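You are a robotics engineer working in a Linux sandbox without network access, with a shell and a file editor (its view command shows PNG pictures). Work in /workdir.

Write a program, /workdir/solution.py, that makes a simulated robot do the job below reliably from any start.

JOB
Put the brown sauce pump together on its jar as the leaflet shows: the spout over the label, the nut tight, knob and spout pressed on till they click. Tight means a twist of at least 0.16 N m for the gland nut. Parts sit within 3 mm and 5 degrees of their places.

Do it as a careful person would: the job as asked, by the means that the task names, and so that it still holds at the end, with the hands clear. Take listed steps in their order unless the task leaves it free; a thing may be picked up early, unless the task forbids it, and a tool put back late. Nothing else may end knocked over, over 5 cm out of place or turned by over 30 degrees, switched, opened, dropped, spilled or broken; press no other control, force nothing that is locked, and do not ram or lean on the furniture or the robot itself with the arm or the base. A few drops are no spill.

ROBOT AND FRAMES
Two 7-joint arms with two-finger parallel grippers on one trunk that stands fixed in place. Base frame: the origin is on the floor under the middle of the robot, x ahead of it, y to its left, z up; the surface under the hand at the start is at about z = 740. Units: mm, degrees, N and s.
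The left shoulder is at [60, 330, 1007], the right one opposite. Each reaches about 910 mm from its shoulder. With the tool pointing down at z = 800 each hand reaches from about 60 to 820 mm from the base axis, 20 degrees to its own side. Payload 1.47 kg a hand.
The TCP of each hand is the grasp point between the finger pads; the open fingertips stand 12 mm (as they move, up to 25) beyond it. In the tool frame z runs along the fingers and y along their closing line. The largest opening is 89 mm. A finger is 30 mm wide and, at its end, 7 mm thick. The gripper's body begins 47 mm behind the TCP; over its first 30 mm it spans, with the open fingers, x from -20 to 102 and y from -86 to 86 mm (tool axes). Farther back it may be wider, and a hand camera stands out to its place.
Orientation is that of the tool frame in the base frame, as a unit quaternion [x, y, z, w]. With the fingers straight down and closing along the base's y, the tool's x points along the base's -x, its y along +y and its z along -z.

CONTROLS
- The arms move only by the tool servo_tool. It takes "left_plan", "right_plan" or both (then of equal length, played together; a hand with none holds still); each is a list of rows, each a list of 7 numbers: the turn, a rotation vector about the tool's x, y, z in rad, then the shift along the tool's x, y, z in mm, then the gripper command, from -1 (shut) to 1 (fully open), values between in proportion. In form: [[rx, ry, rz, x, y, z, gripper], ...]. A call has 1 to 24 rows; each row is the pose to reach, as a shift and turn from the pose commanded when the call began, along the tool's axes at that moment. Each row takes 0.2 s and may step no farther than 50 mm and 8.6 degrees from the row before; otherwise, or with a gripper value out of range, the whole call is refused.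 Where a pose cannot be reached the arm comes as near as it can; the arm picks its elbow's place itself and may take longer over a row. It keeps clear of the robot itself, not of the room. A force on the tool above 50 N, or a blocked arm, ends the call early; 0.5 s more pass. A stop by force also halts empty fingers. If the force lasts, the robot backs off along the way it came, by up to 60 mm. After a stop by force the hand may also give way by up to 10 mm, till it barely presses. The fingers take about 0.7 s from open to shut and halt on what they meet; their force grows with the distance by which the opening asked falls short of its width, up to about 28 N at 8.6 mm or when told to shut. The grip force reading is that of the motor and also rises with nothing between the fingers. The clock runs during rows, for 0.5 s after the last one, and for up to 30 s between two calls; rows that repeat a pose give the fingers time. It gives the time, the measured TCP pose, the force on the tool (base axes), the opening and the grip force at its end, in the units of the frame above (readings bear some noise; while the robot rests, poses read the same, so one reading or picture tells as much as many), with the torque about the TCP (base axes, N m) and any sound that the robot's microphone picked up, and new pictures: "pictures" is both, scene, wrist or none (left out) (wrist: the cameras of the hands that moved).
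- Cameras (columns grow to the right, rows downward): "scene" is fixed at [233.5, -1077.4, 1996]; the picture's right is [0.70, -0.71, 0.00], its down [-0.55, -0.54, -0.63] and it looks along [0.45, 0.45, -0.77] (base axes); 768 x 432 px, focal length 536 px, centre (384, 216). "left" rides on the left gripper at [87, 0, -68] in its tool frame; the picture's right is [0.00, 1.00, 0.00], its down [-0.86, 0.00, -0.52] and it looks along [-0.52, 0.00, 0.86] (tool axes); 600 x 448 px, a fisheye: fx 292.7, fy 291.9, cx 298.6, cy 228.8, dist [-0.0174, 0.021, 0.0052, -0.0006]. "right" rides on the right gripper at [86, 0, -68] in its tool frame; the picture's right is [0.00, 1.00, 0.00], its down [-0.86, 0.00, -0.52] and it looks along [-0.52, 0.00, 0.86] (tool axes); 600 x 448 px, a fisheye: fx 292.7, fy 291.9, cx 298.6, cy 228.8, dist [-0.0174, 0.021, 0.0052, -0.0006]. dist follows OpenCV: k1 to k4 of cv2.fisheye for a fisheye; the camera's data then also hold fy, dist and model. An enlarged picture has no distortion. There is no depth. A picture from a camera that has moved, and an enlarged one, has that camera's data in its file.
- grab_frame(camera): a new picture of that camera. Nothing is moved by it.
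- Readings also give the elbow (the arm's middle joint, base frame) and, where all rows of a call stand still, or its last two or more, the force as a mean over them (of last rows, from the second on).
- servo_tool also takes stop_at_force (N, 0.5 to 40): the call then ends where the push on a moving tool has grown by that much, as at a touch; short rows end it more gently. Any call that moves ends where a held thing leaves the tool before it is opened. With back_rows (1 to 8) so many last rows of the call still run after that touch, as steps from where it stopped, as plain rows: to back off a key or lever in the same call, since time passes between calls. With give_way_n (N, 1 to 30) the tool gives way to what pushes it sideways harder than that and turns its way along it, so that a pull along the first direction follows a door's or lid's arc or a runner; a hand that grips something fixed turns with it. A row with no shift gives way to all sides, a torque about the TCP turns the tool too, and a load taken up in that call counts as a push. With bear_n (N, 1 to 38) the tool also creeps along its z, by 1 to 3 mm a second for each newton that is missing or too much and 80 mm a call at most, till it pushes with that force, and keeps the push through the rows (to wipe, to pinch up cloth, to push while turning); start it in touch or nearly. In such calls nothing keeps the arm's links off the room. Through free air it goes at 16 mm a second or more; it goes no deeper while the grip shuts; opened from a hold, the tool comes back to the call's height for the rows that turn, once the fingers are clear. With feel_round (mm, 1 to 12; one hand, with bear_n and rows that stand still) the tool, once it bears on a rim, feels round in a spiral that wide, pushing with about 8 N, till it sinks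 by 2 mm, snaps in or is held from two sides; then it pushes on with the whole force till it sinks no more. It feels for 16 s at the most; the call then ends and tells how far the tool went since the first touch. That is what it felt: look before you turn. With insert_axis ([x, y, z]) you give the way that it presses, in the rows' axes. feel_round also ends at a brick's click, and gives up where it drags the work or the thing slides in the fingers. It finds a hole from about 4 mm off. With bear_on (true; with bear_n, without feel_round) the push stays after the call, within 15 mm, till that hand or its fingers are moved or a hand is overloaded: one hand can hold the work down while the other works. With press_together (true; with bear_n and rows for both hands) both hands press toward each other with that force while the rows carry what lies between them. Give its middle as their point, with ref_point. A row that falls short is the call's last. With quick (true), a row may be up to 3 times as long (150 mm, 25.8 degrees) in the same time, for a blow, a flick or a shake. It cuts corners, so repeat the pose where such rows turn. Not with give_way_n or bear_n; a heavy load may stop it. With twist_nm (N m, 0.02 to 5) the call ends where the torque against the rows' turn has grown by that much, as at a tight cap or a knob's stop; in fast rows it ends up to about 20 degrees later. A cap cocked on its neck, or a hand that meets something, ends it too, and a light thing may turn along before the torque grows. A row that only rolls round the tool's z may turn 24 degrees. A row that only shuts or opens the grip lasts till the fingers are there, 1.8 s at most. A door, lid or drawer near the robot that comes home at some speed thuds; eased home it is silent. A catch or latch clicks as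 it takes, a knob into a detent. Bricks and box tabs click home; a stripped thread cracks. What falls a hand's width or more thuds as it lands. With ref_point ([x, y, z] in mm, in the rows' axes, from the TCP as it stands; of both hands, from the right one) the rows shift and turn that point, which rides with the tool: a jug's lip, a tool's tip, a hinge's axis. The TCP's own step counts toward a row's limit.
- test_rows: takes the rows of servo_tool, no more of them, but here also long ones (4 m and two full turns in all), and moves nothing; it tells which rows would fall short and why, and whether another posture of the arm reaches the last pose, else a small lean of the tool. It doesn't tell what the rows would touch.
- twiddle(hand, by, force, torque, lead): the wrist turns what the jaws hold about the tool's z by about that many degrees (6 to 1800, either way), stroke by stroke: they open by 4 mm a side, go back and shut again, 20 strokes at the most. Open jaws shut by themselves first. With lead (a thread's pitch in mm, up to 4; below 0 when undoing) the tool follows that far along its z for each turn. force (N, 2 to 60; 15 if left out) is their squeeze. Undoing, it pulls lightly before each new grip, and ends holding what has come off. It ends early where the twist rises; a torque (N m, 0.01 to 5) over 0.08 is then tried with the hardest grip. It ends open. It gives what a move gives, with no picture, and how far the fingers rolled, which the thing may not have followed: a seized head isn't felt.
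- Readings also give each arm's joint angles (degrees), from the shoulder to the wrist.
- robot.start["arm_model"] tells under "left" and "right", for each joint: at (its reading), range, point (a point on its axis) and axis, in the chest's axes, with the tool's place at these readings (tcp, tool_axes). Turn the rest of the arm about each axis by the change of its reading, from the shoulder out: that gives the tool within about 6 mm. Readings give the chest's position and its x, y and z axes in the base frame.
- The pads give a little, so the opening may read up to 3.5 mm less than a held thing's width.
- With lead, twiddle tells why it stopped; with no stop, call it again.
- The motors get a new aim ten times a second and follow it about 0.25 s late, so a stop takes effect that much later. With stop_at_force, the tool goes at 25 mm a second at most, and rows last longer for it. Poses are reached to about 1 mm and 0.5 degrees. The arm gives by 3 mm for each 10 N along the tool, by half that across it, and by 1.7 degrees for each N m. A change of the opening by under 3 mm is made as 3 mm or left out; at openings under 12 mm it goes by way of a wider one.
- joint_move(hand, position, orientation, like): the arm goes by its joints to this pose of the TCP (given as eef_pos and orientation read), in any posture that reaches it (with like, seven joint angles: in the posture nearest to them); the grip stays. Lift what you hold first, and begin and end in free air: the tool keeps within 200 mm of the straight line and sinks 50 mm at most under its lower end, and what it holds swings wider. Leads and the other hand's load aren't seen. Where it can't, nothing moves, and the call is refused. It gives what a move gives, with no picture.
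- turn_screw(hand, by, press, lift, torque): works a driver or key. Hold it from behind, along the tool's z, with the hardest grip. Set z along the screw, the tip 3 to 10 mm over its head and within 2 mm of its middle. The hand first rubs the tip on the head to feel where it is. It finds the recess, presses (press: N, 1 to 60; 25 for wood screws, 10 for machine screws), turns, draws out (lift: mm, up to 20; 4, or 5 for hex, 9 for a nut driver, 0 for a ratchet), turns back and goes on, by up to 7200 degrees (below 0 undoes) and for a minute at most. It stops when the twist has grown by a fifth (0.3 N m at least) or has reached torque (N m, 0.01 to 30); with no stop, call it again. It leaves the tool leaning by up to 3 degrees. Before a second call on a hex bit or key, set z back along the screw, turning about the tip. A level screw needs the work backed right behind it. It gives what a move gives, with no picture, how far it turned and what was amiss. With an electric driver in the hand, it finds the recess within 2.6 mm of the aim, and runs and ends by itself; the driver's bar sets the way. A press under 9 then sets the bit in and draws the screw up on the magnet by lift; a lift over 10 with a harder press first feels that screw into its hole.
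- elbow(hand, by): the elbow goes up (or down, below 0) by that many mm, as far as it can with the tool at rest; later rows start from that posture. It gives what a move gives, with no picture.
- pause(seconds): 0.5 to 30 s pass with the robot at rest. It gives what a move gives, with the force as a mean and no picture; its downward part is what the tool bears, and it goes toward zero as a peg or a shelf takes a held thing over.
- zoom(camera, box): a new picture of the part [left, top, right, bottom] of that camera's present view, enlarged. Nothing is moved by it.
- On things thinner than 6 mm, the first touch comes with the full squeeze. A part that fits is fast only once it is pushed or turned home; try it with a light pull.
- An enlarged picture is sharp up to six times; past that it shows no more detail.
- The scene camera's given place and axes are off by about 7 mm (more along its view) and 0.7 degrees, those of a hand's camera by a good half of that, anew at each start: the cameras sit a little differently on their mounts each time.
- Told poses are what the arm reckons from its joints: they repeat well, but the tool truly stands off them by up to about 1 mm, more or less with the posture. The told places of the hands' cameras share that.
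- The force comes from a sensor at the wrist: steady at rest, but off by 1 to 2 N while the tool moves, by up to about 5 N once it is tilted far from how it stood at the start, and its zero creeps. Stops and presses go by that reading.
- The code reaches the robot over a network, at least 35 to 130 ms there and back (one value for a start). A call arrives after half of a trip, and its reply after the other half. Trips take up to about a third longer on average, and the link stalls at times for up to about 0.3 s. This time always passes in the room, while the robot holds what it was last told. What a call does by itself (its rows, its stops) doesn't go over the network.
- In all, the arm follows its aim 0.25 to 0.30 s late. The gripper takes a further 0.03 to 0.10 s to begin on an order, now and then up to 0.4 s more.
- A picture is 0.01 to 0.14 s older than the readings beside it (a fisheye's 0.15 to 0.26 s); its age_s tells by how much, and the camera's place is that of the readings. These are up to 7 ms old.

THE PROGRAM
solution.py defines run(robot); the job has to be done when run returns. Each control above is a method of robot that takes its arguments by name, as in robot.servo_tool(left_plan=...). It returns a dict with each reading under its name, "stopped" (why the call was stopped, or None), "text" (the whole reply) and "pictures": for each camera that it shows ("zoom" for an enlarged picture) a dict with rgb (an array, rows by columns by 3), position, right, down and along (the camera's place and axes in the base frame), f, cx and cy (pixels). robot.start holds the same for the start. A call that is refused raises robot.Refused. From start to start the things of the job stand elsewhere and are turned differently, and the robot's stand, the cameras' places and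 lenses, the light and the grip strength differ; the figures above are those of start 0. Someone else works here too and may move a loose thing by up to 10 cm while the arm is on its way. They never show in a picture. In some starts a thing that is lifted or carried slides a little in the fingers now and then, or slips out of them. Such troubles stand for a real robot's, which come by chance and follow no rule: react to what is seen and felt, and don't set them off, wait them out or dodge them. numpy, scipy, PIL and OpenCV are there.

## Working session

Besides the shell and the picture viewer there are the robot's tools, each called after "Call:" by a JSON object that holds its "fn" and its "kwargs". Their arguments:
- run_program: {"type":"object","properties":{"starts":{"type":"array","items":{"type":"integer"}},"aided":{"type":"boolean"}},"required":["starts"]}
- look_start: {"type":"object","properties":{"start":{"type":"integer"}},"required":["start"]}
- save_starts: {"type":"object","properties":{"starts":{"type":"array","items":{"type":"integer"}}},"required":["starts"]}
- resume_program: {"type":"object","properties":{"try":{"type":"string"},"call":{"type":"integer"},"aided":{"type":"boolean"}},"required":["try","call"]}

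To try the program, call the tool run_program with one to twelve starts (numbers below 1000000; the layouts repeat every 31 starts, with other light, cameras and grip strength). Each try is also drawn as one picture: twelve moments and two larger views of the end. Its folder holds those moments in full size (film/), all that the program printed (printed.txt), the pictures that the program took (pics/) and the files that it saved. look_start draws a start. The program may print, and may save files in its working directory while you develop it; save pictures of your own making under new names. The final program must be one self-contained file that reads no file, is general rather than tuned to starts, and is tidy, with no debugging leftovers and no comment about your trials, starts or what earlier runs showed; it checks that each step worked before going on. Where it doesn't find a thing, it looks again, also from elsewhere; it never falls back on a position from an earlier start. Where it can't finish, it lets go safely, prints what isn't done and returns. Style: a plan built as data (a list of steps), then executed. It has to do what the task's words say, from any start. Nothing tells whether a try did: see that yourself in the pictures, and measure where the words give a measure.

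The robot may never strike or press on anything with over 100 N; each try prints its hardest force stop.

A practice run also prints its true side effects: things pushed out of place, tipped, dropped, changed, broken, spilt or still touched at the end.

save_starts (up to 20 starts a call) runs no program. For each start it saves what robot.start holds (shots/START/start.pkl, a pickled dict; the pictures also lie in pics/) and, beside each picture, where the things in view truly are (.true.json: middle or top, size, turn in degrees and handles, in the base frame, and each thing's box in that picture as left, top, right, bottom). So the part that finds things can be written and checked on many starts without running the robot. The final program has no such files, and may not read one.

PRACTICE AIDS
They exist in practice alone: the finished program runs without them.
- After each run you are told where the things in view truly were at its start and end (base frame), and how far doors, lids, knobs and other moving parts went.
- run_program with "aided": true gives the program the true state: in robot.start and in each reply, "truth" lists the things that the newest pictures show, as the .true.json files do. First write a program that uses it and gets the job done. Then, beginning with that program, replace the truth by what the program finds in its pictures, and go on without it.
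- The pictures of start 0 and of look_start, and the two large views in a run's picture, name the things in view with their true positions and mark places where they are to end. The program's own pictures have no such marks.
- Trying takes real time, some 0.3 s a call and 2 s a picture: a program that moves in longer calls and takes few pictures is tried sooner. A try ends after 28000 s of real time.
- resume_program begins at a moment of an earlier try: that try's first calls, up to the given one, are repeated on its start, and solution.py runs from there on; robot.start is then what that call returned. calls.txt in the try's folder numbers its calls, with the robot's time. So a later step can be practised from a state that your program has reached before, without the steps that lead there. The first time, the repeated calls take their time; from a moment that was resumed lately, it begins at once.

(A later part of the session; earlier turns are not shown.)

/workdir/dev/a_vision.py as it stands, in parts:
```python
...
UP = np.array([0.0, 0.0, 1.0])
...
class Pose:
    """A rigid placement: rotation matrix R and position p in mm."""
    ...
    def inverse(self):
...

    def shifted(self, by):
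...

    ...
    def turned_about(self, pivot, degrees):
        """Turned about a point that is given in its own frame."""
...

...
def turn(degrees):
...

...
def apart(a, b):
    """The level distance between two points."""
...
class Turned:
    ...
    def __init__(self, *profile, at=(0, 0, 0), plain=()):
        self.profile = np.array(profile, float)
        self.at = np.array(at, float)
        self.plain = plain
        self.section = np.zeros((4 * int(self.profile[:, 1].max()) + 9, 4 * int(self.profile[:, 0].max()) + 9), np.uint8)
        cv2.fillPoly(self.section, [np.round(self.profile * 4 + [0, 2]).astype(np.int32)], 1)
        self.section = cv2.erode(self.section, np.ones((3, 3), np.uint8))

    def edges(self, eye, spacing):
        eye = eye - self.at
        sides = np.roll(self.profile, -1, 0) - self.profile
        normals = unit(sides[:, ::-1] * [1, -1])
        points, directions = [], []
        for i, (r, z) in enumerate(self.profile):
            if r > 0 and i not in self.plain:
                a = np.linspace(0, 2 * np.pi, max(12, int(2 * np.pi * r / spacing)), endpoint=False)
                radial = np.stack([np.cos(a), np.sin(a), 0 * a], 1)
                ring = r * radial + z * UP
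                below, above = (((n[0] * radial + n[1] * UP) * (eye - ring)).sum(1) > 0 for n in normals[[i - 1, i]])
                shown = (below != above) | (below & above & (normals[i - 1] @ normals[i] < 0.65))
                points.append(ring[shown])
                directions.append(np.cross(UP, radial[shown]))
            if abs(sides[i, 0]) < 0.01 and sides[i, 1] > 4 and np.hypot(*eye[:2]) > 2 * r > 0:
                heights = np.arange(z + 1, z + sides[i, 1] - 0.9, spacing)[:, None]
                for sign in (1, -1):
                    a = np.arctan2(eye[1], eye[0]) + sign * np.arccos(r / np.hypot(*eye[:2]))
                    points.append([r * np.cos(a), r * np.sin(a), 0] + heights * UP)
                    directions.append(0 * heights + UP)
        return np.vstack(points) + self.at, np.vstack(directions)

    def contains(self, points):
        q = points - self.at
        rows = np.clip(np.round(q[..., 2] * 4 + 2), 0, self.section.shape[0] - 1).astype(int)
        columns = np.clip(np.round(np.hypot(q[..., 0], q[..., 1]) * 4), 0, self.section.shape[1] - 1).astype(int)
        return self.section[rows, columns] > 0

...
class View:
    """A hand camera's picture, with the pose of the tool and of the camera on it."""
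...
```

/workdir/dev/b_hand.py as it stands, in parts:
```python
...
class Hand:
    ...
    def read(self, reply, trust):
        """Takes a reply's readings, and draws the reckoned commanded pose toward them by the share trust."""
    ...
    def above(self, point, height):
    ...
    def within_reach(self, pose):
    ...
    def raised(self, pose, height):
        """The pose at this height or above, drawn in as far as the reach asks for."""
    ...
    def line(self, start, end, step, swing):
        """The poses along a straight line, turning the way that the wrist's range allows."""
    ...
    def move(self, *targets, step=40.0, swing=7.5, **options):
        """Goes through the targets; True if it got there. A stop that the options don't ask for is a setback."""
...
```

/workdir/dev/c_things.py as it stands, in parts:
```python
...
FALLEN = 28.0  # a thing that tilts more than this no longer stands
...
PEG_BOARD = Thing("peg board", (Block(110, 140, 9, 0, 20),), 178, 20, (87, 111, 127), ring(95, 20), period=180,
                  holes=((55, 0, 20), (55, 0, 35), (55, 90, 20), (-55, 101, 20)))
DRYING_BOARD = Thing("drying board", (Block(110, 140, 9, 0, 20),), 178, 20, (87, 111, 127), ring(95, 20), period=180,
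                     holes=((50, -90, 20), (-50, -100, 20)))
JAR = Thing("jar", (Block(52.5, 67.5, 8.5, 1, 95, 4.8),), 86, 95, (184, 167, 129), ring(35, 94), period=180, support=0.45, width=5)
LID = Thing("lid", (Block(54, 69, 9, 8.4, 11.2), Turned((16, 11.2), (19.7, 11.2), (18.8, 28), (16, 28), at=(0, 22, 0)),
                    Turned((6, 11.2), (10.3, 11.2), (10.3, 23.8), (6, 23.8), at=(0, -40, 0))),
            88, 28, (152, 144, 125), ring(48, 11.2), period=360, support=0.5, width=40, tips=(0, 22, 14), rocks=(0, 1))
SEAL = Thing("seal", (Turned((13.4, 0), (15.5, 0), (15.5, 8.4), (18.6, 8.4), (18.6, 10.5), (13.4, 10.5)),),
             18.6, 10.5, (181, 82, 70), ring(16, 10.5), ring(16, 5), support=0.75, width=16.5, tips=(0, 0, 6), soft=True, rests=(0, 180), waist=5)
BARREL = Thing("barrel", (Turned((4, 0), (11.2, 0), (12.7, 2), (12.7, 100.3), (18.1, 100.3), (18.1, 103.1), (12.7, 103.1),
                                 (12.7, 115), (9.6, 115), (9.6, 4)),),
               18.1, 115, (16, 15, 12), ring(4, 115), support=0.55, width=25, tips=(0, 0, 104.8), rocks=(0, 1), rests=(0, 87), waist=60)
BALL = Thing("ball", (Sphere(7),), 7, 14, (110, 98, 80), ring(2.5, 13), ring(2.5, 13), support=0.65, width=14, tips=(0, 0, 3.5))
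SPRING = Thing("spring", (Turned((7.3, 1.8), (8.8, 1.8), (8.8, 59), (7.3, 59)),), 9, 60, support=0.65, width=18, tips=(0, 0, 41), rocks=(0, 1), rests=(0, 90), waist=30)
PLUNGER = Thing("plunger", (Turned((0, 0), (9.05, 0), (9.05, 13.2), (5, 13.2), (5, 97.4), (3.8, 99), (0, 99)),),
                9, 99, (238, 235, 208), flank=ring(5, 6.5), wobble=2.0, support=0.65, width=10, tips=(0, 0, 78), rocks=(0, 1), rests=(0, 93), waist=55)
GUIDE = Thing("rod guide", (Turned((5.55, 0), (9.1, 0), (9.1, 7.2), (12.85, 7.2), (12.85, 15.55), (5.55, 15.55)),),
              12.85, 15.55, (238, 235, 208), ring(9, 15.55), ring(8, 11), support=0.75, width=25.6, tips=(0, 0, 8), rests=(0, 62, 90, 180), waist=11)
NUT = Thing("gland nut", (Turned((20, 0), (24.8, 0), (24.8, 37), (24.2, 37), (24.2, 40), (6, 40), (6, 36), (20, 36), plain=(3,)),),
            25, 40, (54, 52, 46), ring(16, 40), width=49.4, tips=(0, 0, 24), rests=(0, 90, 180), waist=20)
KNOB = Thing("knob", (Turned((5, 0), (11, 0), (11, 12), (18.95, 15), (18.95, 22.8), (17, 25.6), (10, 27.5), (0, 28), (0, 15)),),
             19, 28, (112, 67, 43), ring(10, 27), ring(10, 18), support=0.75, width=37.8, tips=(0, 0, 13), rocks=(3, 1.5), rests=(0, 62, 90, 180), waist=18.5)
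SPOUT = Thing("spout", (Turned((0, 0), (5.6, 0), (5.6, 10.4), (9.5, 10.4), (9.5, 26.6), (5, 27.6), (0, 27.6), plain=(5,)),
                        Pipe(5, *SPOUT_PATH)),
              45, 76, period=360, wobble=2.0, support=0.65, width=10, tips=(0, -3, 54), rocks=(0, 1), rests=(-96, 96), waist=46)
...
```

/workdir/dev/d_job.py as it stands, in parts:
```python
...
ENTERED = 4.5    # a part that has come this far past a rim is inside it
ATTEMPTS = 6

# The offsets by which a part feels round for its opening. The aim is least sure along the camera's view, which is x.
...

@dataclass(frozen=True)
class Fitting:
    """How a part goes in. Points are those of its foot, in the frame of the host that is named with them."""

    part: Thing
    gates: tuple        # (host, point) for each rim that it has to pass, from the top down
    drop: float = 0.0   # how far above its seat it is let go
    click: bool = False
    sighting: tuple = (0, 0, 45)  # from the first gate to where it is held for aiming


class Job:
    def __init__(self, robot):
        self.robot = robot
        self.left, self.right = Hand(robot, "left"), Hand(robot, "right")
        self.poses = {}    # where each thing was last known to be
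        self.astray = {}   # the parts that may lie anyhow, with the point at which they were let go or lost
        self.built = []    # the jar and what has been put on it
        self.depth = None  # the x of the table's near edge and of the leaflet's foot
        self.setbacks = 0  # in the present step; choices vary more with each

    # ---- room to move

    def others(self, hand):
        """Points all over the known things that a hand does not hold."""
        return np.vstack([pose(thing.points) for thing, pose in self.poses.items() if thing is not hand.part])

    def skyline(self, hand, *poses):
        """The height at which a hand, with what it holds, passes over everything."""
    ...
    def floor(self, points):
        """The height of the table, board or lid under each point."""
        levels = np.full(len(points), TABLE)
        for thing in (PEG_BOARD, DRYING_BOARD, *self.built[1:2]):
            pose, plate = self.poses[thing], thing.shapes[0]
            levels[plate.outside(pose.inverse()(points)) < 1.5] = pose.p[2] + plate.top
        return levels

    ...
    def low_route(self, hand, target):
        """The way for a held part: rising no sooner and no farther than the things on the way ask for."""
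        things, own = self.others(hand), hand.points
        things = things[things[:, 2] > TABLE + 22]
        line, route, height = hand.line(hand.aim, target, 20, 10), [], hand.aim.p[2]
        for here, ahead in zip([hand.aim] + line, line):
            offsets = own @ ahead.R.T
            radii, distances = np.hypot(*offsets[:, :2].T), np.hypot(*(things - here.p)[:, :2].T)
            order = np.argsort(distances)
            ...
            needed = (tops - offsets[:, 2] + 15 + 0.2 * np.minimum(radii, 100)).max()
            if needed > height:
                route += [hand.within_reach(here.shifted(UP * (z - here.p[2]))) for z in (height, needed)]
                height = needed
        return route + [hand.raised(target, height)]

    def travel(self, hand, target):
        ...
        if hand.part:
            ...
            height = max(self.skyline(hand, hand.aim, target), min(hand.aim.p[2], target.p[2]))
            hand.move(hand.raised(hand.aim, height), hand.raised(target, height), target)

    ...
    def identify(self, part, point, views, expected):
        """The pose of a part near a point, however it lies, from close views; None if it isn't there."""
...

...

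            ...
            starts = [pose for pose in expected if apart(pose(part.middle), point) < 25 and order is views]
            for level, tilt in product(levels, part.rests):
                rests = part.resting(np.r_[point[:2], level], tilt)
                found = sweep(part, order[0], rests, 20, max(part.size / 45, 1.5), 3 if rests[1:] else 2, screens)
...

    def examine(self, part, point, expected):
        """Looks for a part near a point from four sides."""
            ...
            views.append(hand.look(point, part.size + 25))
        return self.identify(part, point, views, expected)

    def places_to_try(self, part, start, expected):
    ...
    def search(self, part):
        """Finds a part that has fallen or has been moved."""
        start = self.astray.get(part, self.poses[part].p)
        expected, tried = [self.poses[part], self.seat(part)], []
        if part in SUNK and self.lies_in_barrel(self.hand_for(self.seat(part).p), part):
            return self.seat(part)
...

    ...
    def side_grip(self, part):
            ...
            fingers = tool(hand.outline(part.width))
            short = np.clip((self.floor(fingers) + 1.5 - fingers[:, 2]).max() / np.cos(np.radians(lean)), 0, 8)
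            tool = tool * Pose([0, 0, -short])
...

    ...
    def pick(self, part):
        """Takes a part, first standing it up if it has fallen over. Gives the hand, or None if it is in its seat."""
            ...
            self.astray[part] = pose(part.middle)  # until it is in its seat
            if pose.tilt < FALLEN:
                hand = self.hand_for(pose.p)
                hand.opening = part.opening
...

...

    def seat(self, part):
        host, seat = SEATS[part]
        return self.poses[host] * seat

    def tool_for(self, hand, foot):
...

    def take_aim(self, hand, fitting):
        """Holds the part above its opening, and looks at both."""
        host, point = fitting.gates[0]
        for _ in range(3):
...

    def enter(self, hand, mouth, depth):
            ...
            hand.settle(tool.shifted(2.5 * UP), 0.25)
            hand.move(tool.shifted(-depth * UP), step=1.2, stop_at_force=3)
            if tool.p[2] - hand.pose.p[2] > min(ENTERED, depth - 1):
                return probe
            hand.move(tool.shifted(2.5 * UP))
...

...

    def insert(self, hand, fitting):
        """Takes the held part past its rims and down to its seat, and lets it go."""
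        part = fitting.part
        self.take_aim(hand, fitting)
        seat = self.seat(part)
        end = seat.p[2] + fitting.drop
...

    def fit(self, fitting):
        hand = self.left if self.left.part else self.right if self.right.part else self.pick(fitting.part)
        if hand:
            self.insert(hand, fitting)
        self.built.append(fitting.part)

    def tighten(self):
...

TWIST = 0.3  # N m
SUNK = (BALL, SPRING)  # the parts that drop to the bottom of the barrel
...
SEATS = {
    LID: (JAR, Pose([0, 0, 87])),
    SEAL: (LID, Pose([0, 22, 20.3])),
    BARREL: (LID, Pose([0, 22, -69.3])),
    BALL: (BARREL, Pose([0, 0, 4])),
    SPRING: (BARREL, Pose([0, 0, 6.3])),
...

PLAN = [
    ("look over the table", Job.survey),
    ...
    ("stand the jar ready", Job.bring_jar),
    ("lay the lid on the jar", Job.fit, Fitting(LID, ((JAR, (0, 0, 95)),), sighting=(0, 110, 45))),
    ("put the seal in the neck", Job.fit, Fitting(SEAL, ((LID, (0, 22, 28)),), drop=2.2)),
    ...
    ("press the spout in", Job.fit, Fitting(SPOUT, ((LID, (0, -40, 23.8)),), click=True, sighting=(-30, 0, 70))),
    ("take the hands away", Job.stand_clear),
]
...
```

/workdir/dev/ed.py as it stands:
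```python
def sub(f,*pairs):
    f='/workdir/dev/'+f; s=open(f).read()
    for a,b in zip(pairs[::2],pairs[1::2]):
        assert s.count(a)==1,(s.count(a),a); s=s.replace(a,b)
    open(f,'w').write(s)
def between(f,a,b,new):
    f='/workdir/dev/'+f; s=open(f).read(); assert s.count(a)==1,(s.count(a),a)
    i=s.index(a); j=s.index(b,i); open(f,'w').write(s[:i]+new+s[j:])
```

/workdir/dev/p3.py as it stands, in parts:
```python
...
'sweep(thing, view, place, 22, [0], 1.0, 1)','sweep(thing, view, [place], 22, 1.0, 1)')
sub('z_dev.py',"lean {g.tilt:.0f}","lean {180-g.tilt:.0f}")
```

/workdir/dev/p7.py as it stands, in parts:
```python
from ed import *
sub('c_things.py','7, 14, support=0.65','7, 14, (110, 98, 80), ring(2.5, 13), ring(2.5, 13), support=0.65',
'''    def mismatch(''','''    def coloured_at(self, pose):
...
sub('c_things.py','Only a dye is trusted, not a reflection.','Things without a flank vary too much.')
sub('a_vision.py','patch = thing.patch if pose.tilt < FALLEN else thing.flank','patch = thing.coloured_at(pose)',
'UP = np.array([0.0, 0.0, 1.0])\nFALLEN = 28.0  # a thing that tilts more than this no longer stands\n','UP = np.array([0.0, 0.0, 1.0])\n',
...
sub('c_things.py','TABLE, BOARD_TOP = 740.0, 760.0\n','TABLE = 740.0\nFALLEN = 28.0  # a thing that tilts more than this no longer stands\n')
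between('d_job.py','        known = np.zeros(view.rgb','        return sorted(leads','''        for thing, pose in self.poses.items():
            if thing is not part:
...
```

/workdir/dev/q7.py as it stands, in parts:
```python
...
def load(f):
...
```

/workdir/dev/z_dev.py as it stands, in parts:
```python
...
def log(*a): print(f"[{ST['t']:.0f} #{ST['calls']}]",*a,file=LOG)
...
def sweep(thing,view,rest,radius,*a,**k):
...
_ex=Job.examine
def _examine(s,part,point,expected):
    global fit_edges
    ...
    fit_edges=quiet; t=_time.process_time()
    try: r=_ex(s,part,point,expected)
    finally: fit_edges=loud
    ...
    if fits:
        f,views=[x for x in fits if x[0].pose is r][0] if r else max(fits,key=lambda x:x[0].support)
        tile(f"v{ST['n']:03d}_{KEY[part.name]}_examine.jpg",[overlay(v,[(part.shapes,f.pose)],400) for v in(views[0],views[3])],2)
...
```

View /tmp/m.png

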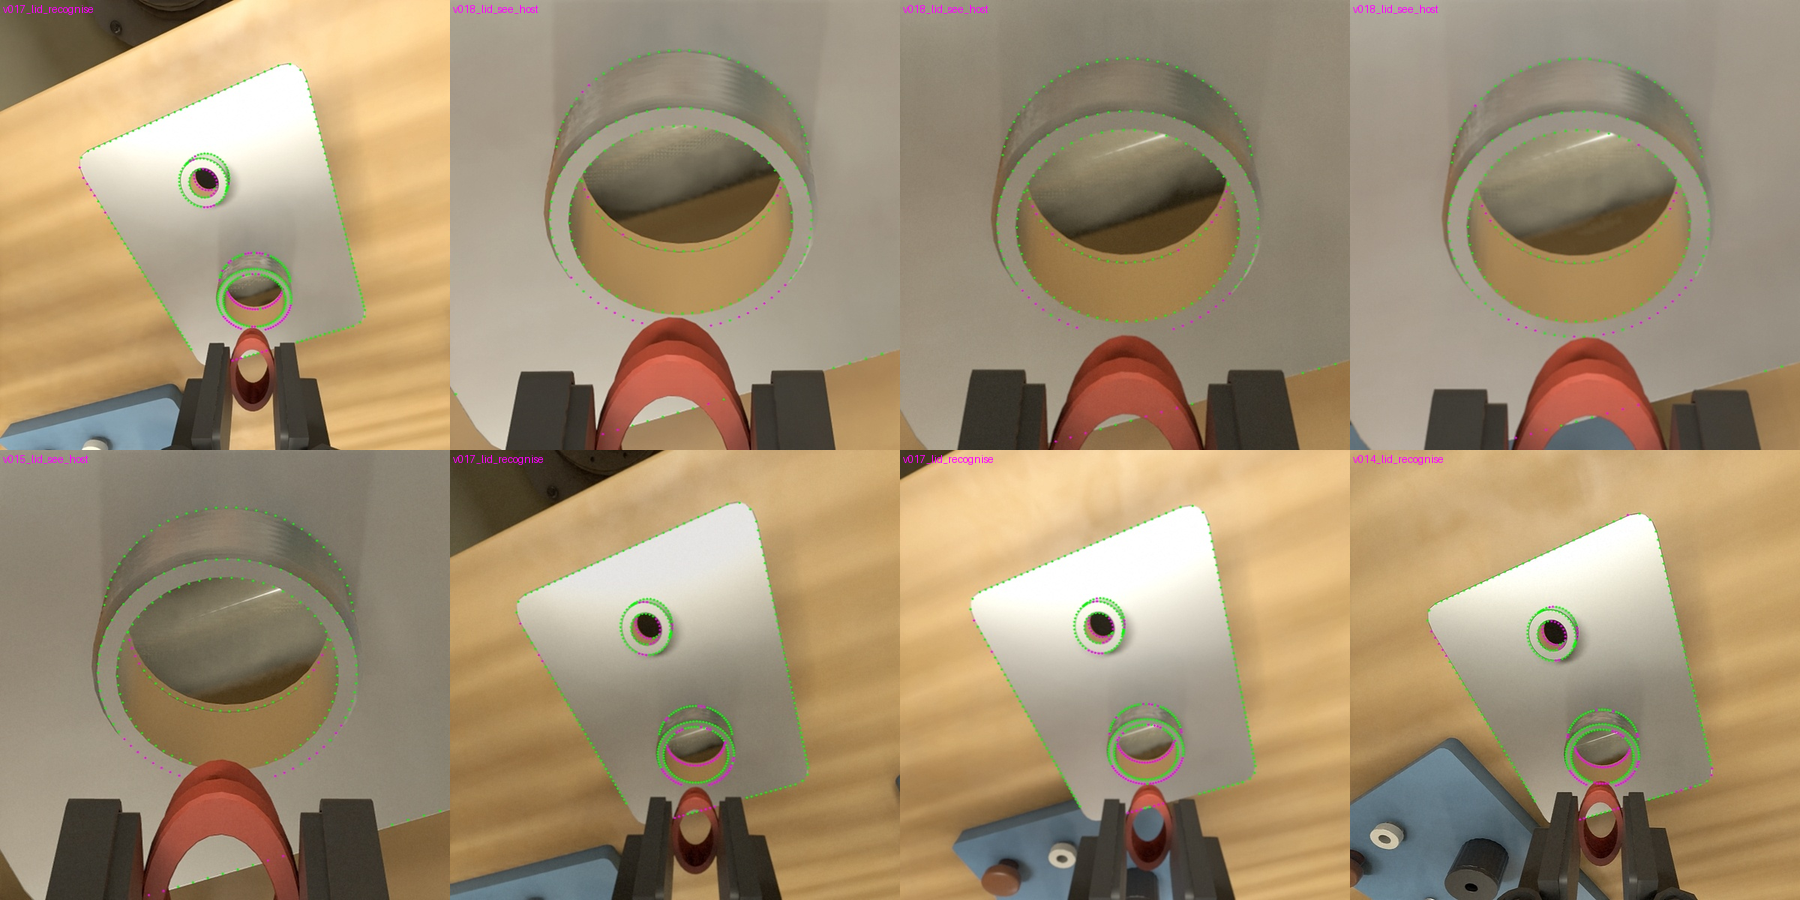

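```bash
cd /workdir && python3 - <<'E'
import glob,re,collections,numpy as np
D=collections.defaultdict(list)
for f in sorted(glob.glob('runs/03[3-6]_*/log.txt')+glob.glob('runs/042_*/log.txt')):
    seen=set()
    for l in open(f):
        m=re.search(r'(v\d+) see_held (\w+) .*TRUE.* z\[(\S+), (\S+)\] yaw \S+ tilt (\d+)',l)
        if m and m[2] not in seen:
            seen.add(m[2]); D[m[2]].append(((float(m[3])+float(m[4]))/2,int(m[5]),f[5:-8]))
for k,v in D.items():
    z=np.array([a for a,_,_ in v]); med=np.median(z)
    print(k,len(v),'sd %.1f'%np.std(z[abs(z-med)<2]),[(round(a-med,1),t,n.replace('_start','/')) for a,t,n in v if a-med<-1.9 or a-med>2.4])
E
```

```text
lid 39 sd 0.7 [(np.float64(-2.5), 7, '033/2'), (np.float64(-2.5), 8, '034/9'), (np.float64(-2.0), 5, '035/38'), (np.float64(-3.0), 7, '042/71'), (np.float64(-3.0), 11, '042/72'), (np.float64(-3.5), 11, '042/77')]
barrel 35 sd 0.6 [(np.float64(-3.0), 0, '033/2'), (np.float64(3.0), 0, '036/15'), (np.float64(-3.5), 0, '042/70')]
ball 32 sd 0.6 [(np.float64(3.0), 0, '042/43')]
spring 32 sd 0.7 []
plunger 32 sd 0.8 []
guide 32 sd 0.6 [(np.float64(-2.0), 0, '035/33'), (np.float64(-2.0), 0, '035/38')]
nut 31 sd 0.6 []
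knob 31 sd 0.7 []
spout 28 sd 0.8 []
```

```bash
cd /workdir && for f in runs/0{33,34,35,36,42}_*/log.txt; do awk '/== put the seal/{on=1} /== hang/{on=0} on&&/see_host/{h=1} on&&h&&/touch/{printf "T%s ",$7} on&&/ enter /{print "|",$0; h=0}' $f | grep "^T" | cut -c1-170; done
```

```text
T886.0] | [260 #167]    enter probe [-0.6  0.2  0. ] mouth [397.   35.5 855.5] foot [396.6  35.3 850. ] F [-0.2 -0.6  0.4]
T886.2] | [255 #168]    enter probe [-0.6  0.2  0. ] mouth [416.   36.3 855.6] foot [415.3  36.5 850.4] F [0.2 0.  0.4]
T886.3] | [278 #184]    enter probe [-0.6  0.2  0. ] mouth [397.7  34.6 855.7] foot [397.4  34.7 850.1] F [0.3 0.3 0. ]
T885.6] T885.8] | [227 #152]    enter probe [ 0.6 -0.2  0. ] mouth [416.6  36.9 856. ] foot [417.3  36.6 850.7] F [0.2 0.3 0. ]
T896.4] 
```

```bash
cd /workdir/dev && python3 - <<'E'
from ed import *
# shapes: every upright shape tells what it covers
sub('a_vision.py','''        self.plain = plain
''','''        self.plain, self.top = plain, self.profile[:, 1].max()
''','''        return np.vstack(points) + self.at, np.vstack(directions)

''','''        return np.vstack(points) + self.at, np.vstack(directions)

    def outside(self, points):
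        """How far points lie outside the solid, seen from above."""
        return np.linalg.norm((points - self.at)[..., :2], axis=-1) - self.profile[:, 0].max()

''')
sub('c_things.py',"tips=(0, 0, 6), soft","tips=(0, 0, 4), soft")
between('d_job.py','''@dataclass(frozen=True)
class Fitting''','class Job:','''@dataclass(frozen=True)
class Fitting:
    """How a part goes in. Each place is a host and a point for the part's foot, in that host's frame."""

    seat: tuple         # the place where it belongs
    gates: tuple        # the place of each rim that it has to pass, from the top down
    drop: float = 0.0   # how far above its seat it is let go
    click: bool = False
    sighting: tuple = (0, 0, 45)  # from the first gate to where it is held for aiming


FITTINGS = {
    LID: Fitting((JAR, (0, 0, 87)), [(JAR, (0, 0, 95))], sighting=(0, 110, 45)),
    SEAL: Fitting((LID, (0, 22, 20.3)), [(LID, (0, 22, 28))], drop=4),
    BARREL: Fitting((LID, (0, 22, -69.3)), [(SEAL, (0, 0, 10.5))]),
    BALL: Fitting((BARREL, (0, 0, 4)), [(BARREL, (0, 0, 115))], drop=108.5),
    SPRING: Fitting((BARREL, (0, 0, 6.3)), [(BARREL, (0, 0, 115))], drop=71),
    PLUNGER: Fitting((BARREL, (0, 0, 66.3)), [(BARREL, (0, 0, 115))]),
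    GUIDE: Fitting((BARREL, (0, 0, 107.8)), [(PLUNGER, (0, 0, 99)), (BARREL, (0, 0, 115))]),
    NUT: Fitting((LID, (0, 22, 26)), [(PLUNGER, (0, 0, 63))], sighting=(0, 0, 115)),
    KNOB: Fitting((PLUNGER, (0, 0, 87)), [(PLUNGER, (0, 0, 99))], click=True, sighting=(0, 0, 55)),
    SPOUT: Fitting((LID, (0, -40, 13.4)), [(LID, (0, -40, 23.8))], click=True, sighting=(-30, 0, 70)),
}
SUNK = (BALL, SPRING)         # the parts that drop to the bottom of the barrel
TIGHT_NUT = Pose([0, 22, 20])  # in the lid's frame


''')
between('d_job.py','TWIST = 0.3','PLAN = [','')
between('d_job.py','''    ("lay the lid on the jar"''','''    ("take the hands away"''','''    ("lay the lid on the jar", Job.fit, LID),
    ("put the seal in the neck", Job.fit, SEAL),
    ("hang the barrel in the seal", Job.fit, BARREL),
    ("drop the ball in the barrel", Job.fit, BALL),
    ("put the spring in the barrel", Job.fit, SPRING),
    ("stand the plunger on the spring", Job.fit, PLUNGER),
    ("slide the guide down the rod", Job.fit, GUIDE),
    ("set the nut on the neck", Job.fit, NUT),
    ("tighten the nut", Job.tighten),
    ("press the knob on", Job.fit, KNOB),
    ("press the spout in", Job.fit, SPOUT),
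''')
sub('d_job.py',"ATTEMPTS = 6\n","TWIST = 0.3      # N m on the nut\nATTEMPTS = 6\nMOUNT_SLACK = np.array([4, 4, 4, 0.5, 0.5, 0.5])\n",
'''            pose, plate = self.poses[thing], thing.shapes[0]
            levels[plate.outside(pose.inverse()(points)) < 1.5] = pose.p[2] + plate.top
''','''            for shape in thing.shapes:
                levels[shape.outside(self.poses[thing].inverse()(points)) < 1.5] = self.poses[thing].p[2] + shape.top
''',
'''            if needed > height:
                route += [hand.within_reach(here.shifted(UP * (z - here.p[2]))) for z in (height, needed)]
                height = needed
        return route + [hand.raised(target, height)]
''','''            if needed > max(height, here.p[2]):
                route.append(hand.raised(here, needed))
            height = max(height, needed)
            route.append(hand.raised(ahead, height))
        return route
''',"hand.line(hand.aim, target, 20, 10), [], hand.aim.p[2]","hand.line(hand.aim, target, 19, 9.5), [], hand.aim.p[2]",
"            hand.move(hand.raised(hand.aim, height), hand.raised(target, height), target)",
"            hand.move(*(hand.raised(pose, height) for pose in [hand.aim] + hand.line(hand.aim, target, 115, 21)), target)",
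'''    def seat(self, part):
        host, seat = SEATS[part]
        return self.poses[host] * seat
''','''    def place(self, host, point):
        return self.poses[host] * Pose(point)

    def seat(self, part):
        return self.place(*FITTINGS[part].seat)
''',
'''    def take_aim(self, hand, fitting):
        """Holds the part above its opening, and looks at both."""
''','''    def take_aim(self, hand):
        """Holds the part above its opening, and looks at both."""
        fitting = FITTINGS[hand.part]
''','''    def insert(self, hand, fitting):''','''    def insert(self, hand):''','''        part = fitting.part
        self.take_aim(hand, fitting)
''','''        part, fitting = hand.part, FITTINGS[hand.part]
        self.take_aim(hand)
''','''    def fit(self, fitting):
        hand = self.left if self.left.part else self.right if self.right.part else self.pick(fitting.part)
        if hand:
            self.insert(hand, fitting)
        self.built.append(fitting.part)
''','''    def fit(self, part):
        hand = self.left if self.left.part else self.right if self.right.part else self.pick(part)
        if hand:
            self.insert(hand)
        self.built.append(part)
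''',
'''            hand.move(tool.shifted(-depth * UP), step=1.2, stop_at_force=3)
            if tool.p[2] - hand.pose.p[2] > min(ENTERED, depth - 1):
''','''            free = hand.move(tool.shifted(-depth * UP), step=1.2, stop_at_force=3)
            if free or tool.p[2] - hand.pose.p[2] > min(ENTERED, depth - 0.5):
''',
"        expected, tried = [self.poses[part], self.seat(part)], []\n","        expected, tried = [self.poses[part], self.seat(part), *(self.place(*gate) for gate in FITTINGS[part].gates)], []\n",
'''            for level, tilt in product(levels, part.rests):
''','''            askew = [pose.turned_about(part.middle, turn([0, 0, heading]) @ [0, tilt, 0])
                     for pose in starts for tilt in (0, 12, 25, 40, 155) for heading in range(0, 360, 30 if tilt else 360)]
            starts += [pose for _, pose in sweep(part, order[0], askew, 15, 1.5, 4, screens)] if askew else []
            for level, tilt in product(levels, part.rests):
''',
'''        return self.identify(part, point, views, expected)
''','''        pose = self.identify(part, point, views, expected)
        if pose and apart(pose(part.middle), point) > 18 and not again:  # seen only at the pictures' edge
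            return self.examine(part, pose(part.middle), expected, again=True)
        return pose
''',"def examine(self, part, point, expected):","def examine(self, part, point, expected, again=False):",
"np.cos(np.radians(lean)), 0, 8)","np.cos(np.radians(lean)), 0, 12)",
"            if pose.tilt < FALLEN:\n                hand = self.hand_for","            if pose.tilt < (8 if part.soft else FALLEN):\n                hand = self.hand_for")
sub('z_dev.py',"def _examine(s,part,point,expected):","def _examine(s,part,point,expected,**kw):","_ex(s,part,point,expected)","_ex(s,part,point,expected,**kw)",
"[x for x in fits if x[0].pose is r][0] if r else max(fits,key=lambda x:x[0].support)","([x for x in fits if x[0].pose is r] or [max(fits,key=lambda x:x[0].support)])[0]")
E
cat > q13.py <<'E'
"""offline identify on saved examine views: q13.py glob..."""
for f in ('a_vision','b_hand','c_things','d_job','dbg'): exec(open(f'/workdir/dev/{f}.py').read())
import pickle,glob,time,sys
np.set_printoptions(suppress=True,precision=1,linewidth=170)
ALL=[JAR,LID,SEAL,BARREL,BALL,SPRING,PLUNGER,GUIDE,NUT,KNOB,SPOUT,PEG_BOARD,DRYING_BOARD]
TH=dict(zip('jar lid seal barrel ball spring plunger guide nut knob spout peg drying'.split(),ALL)); by={t.name:t for t in ALL}
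for g in sys.argv[1:]:
  for f in sorted(glob.glob('/workdir/runs/'+g)):
    vs,n,pt,poses,built,T=pickle.load(open(f,'rb')); views=[View(l,Pose(**t),Pose(**m),w) for l,t,m,w in vs]
    j=Job.__new__(Job); j.poses={by[k]:Pose(**p) for k,p in poses.items()}; j.built=[by[k] for k in built]; j.setbacks=0; j.astray={}; part=TH[n]
    exp=[j.poses[part],j.seat(part),*(j.place(*g) for g in FITTINGS[part].gates)]
    t=time.time(); r=j.identify(part,np.array(pt['p']),views,exp); tt=T.get(n)
    near=tt and apart(tt['centre'],pt['p'])<25
    if r or near: print(f[14:-4],'at',np.round(pt['p']),'->',f'{r(part.middle)} tilt {r.tilt:.0f}' if r else None,'TRUE',tt and (tt['centre'],tt['tilt']),'%.0fs'%(time.time()-t),'' if r and tt and apart(r(part.middle),tt['centre'])<4 and abs(r.tilt-tt['tilt'])<8 else '<<<<<',flush=True)
E
python3 q13.py '042_start77/x0[2-4]*.pkl' '042_start[1467][345]/x*.pkl'
```

```text
042_start77/x022_seal at [417.  36. 854.] -> [415.9  34.  858.1] tilt 28 TRUE ([415.0, 34.0, 858.0], 28) 5s 
042_start77/x035_seal at [417.  36. 854.] -> [415.9  33.9 857.8] tilt 28 TRUE ([415.0, 34.0, 858.0], 28) 6s 
042_start77/x048_seal at [417.  37. 854.] -> [415.8  33.7 857.8] tilt 28 TRUE ([415.0, 34.0, 858.0], 28) 6s 
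042_start15/x036_spring at [ 660. -244.  790.] -> [ 659.5 -242.8  789.5] tilt 0 TRUE ([659.0, -243.0, 790.0], 0) 4s 
042_start43/x021_seal at [487. -21. 765.] -> [486.6 -20.9 765.2] tilt 0 TRUE ([487.0, -21.0, 765.0], 0) 3s 
042_start43/x065_knob at [ 579. -118.  774.] -> [ 577.7 -119.2  773.8] tilt 0 TRUE ([578.0, -119.0, 774.0], 0) 9s 
042_start43/x075_spout at [664. -39. 768.] -> [662.2 -38.6 768.4] tilt 96 TRUE ([661.0, -38.0, 768.0], 96) 25s 
042_start43/x079_spout at [662. -39. 768.] -> [662.4 -38.7 768. ] tilt 96 TRUE ([661.0, -38.0, 768.0], 96) 29s 
042_start43/x083_spout at [663. -39. 768.] -> [662.1 -38.6 768.4] tilt 96 TRUE ([661.0, -38.0, 768.0], 96) 29s 
042_start43/x087_spout at [662. -39. 768.] -> [662.  -38.5 768.4] tilt 96 TRUE ([661.0, -38.0, 768.0], 96) 28s 
042_start64/x020_seal at [ 519. -118.  765.] -> [527.2 -94.1 762.6] tilt 161 TRUE ([527.0, -92.0, 765.0], 180) 3s <<<<<
042_start64/x027_seal at [494.  26. 745.] -> [493.4  27.1 745.2] tilt 0 TRUE ([493.0, 27.0, 745.0], 0) 3s 
042_start64/x035_barrel at [502. 480. 798.] -> [501.4 480.8 797.5] tilt 0 TRUE ([501.0, 481.0, 797.0], 0) 15s 
```

```bash
cd /workdir; ls; wc -l dev/a_vision.py dev/b_hand.py dev/c_things.py dev/d_job.py dev/z_dev.py; cat dev/mk.py
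```

```text
__pycache__
dev
dev_bak1
dev_bak2
dev_bak3
dev_bak4
pics
runs
shots
solution.py
start0
survey.py
  444 dev/a_vision.py
  172 dev/b_hand.py
  135 dev/c_things.py
  776 dev/d_job.py
  130 dev/z_dev.py
 1657 total
"""mk.py [final] [upto=N] [resume=runs/xxx/stateNN.pkl] [attempts=N] [keep=0]"""
import sys,pickle
a=dict(x.split('=') if '=' in x else (x,'1') for x in sys.argv[1:]); D='/workdir/dev/'
s=''.join(open(D+f).read() for f in('a_vision.py','b_hand.py','c_things.py','d_job.py'))
if 'final' not in a:
    res=None
    if 'resume' in a:
        res=pickle.load(open(a['resume'],'rb')); res['step']=int(a['resume'][-6:-4]); print('resume at call',res['call'])
        conv=lambda v:{k:conv(x) for k,x in v.items()} if isinstance(v,dict) else [conv(x) for x in v] if isinstance(v,list) else v.tolist() if hasattr(v,'tolist') else v
        res=conv(res)
    s+=open(D+'dbg.py').read()+f"\nKEEP={a.get('keep',1)}; UPTO={a.get('upto',0)}; RESUME={res!r}\n"+(f"ATTEMPTS={a['attempts']}\n" if 'attempts' in a else '')+open(D+'z_dev.py').read()
    if 'tail' in a: s+='\n'+open(D+a['tail']).read()
open('/workdir/solution.py','w').write(s); compile(s,'solution.py','exec')
```

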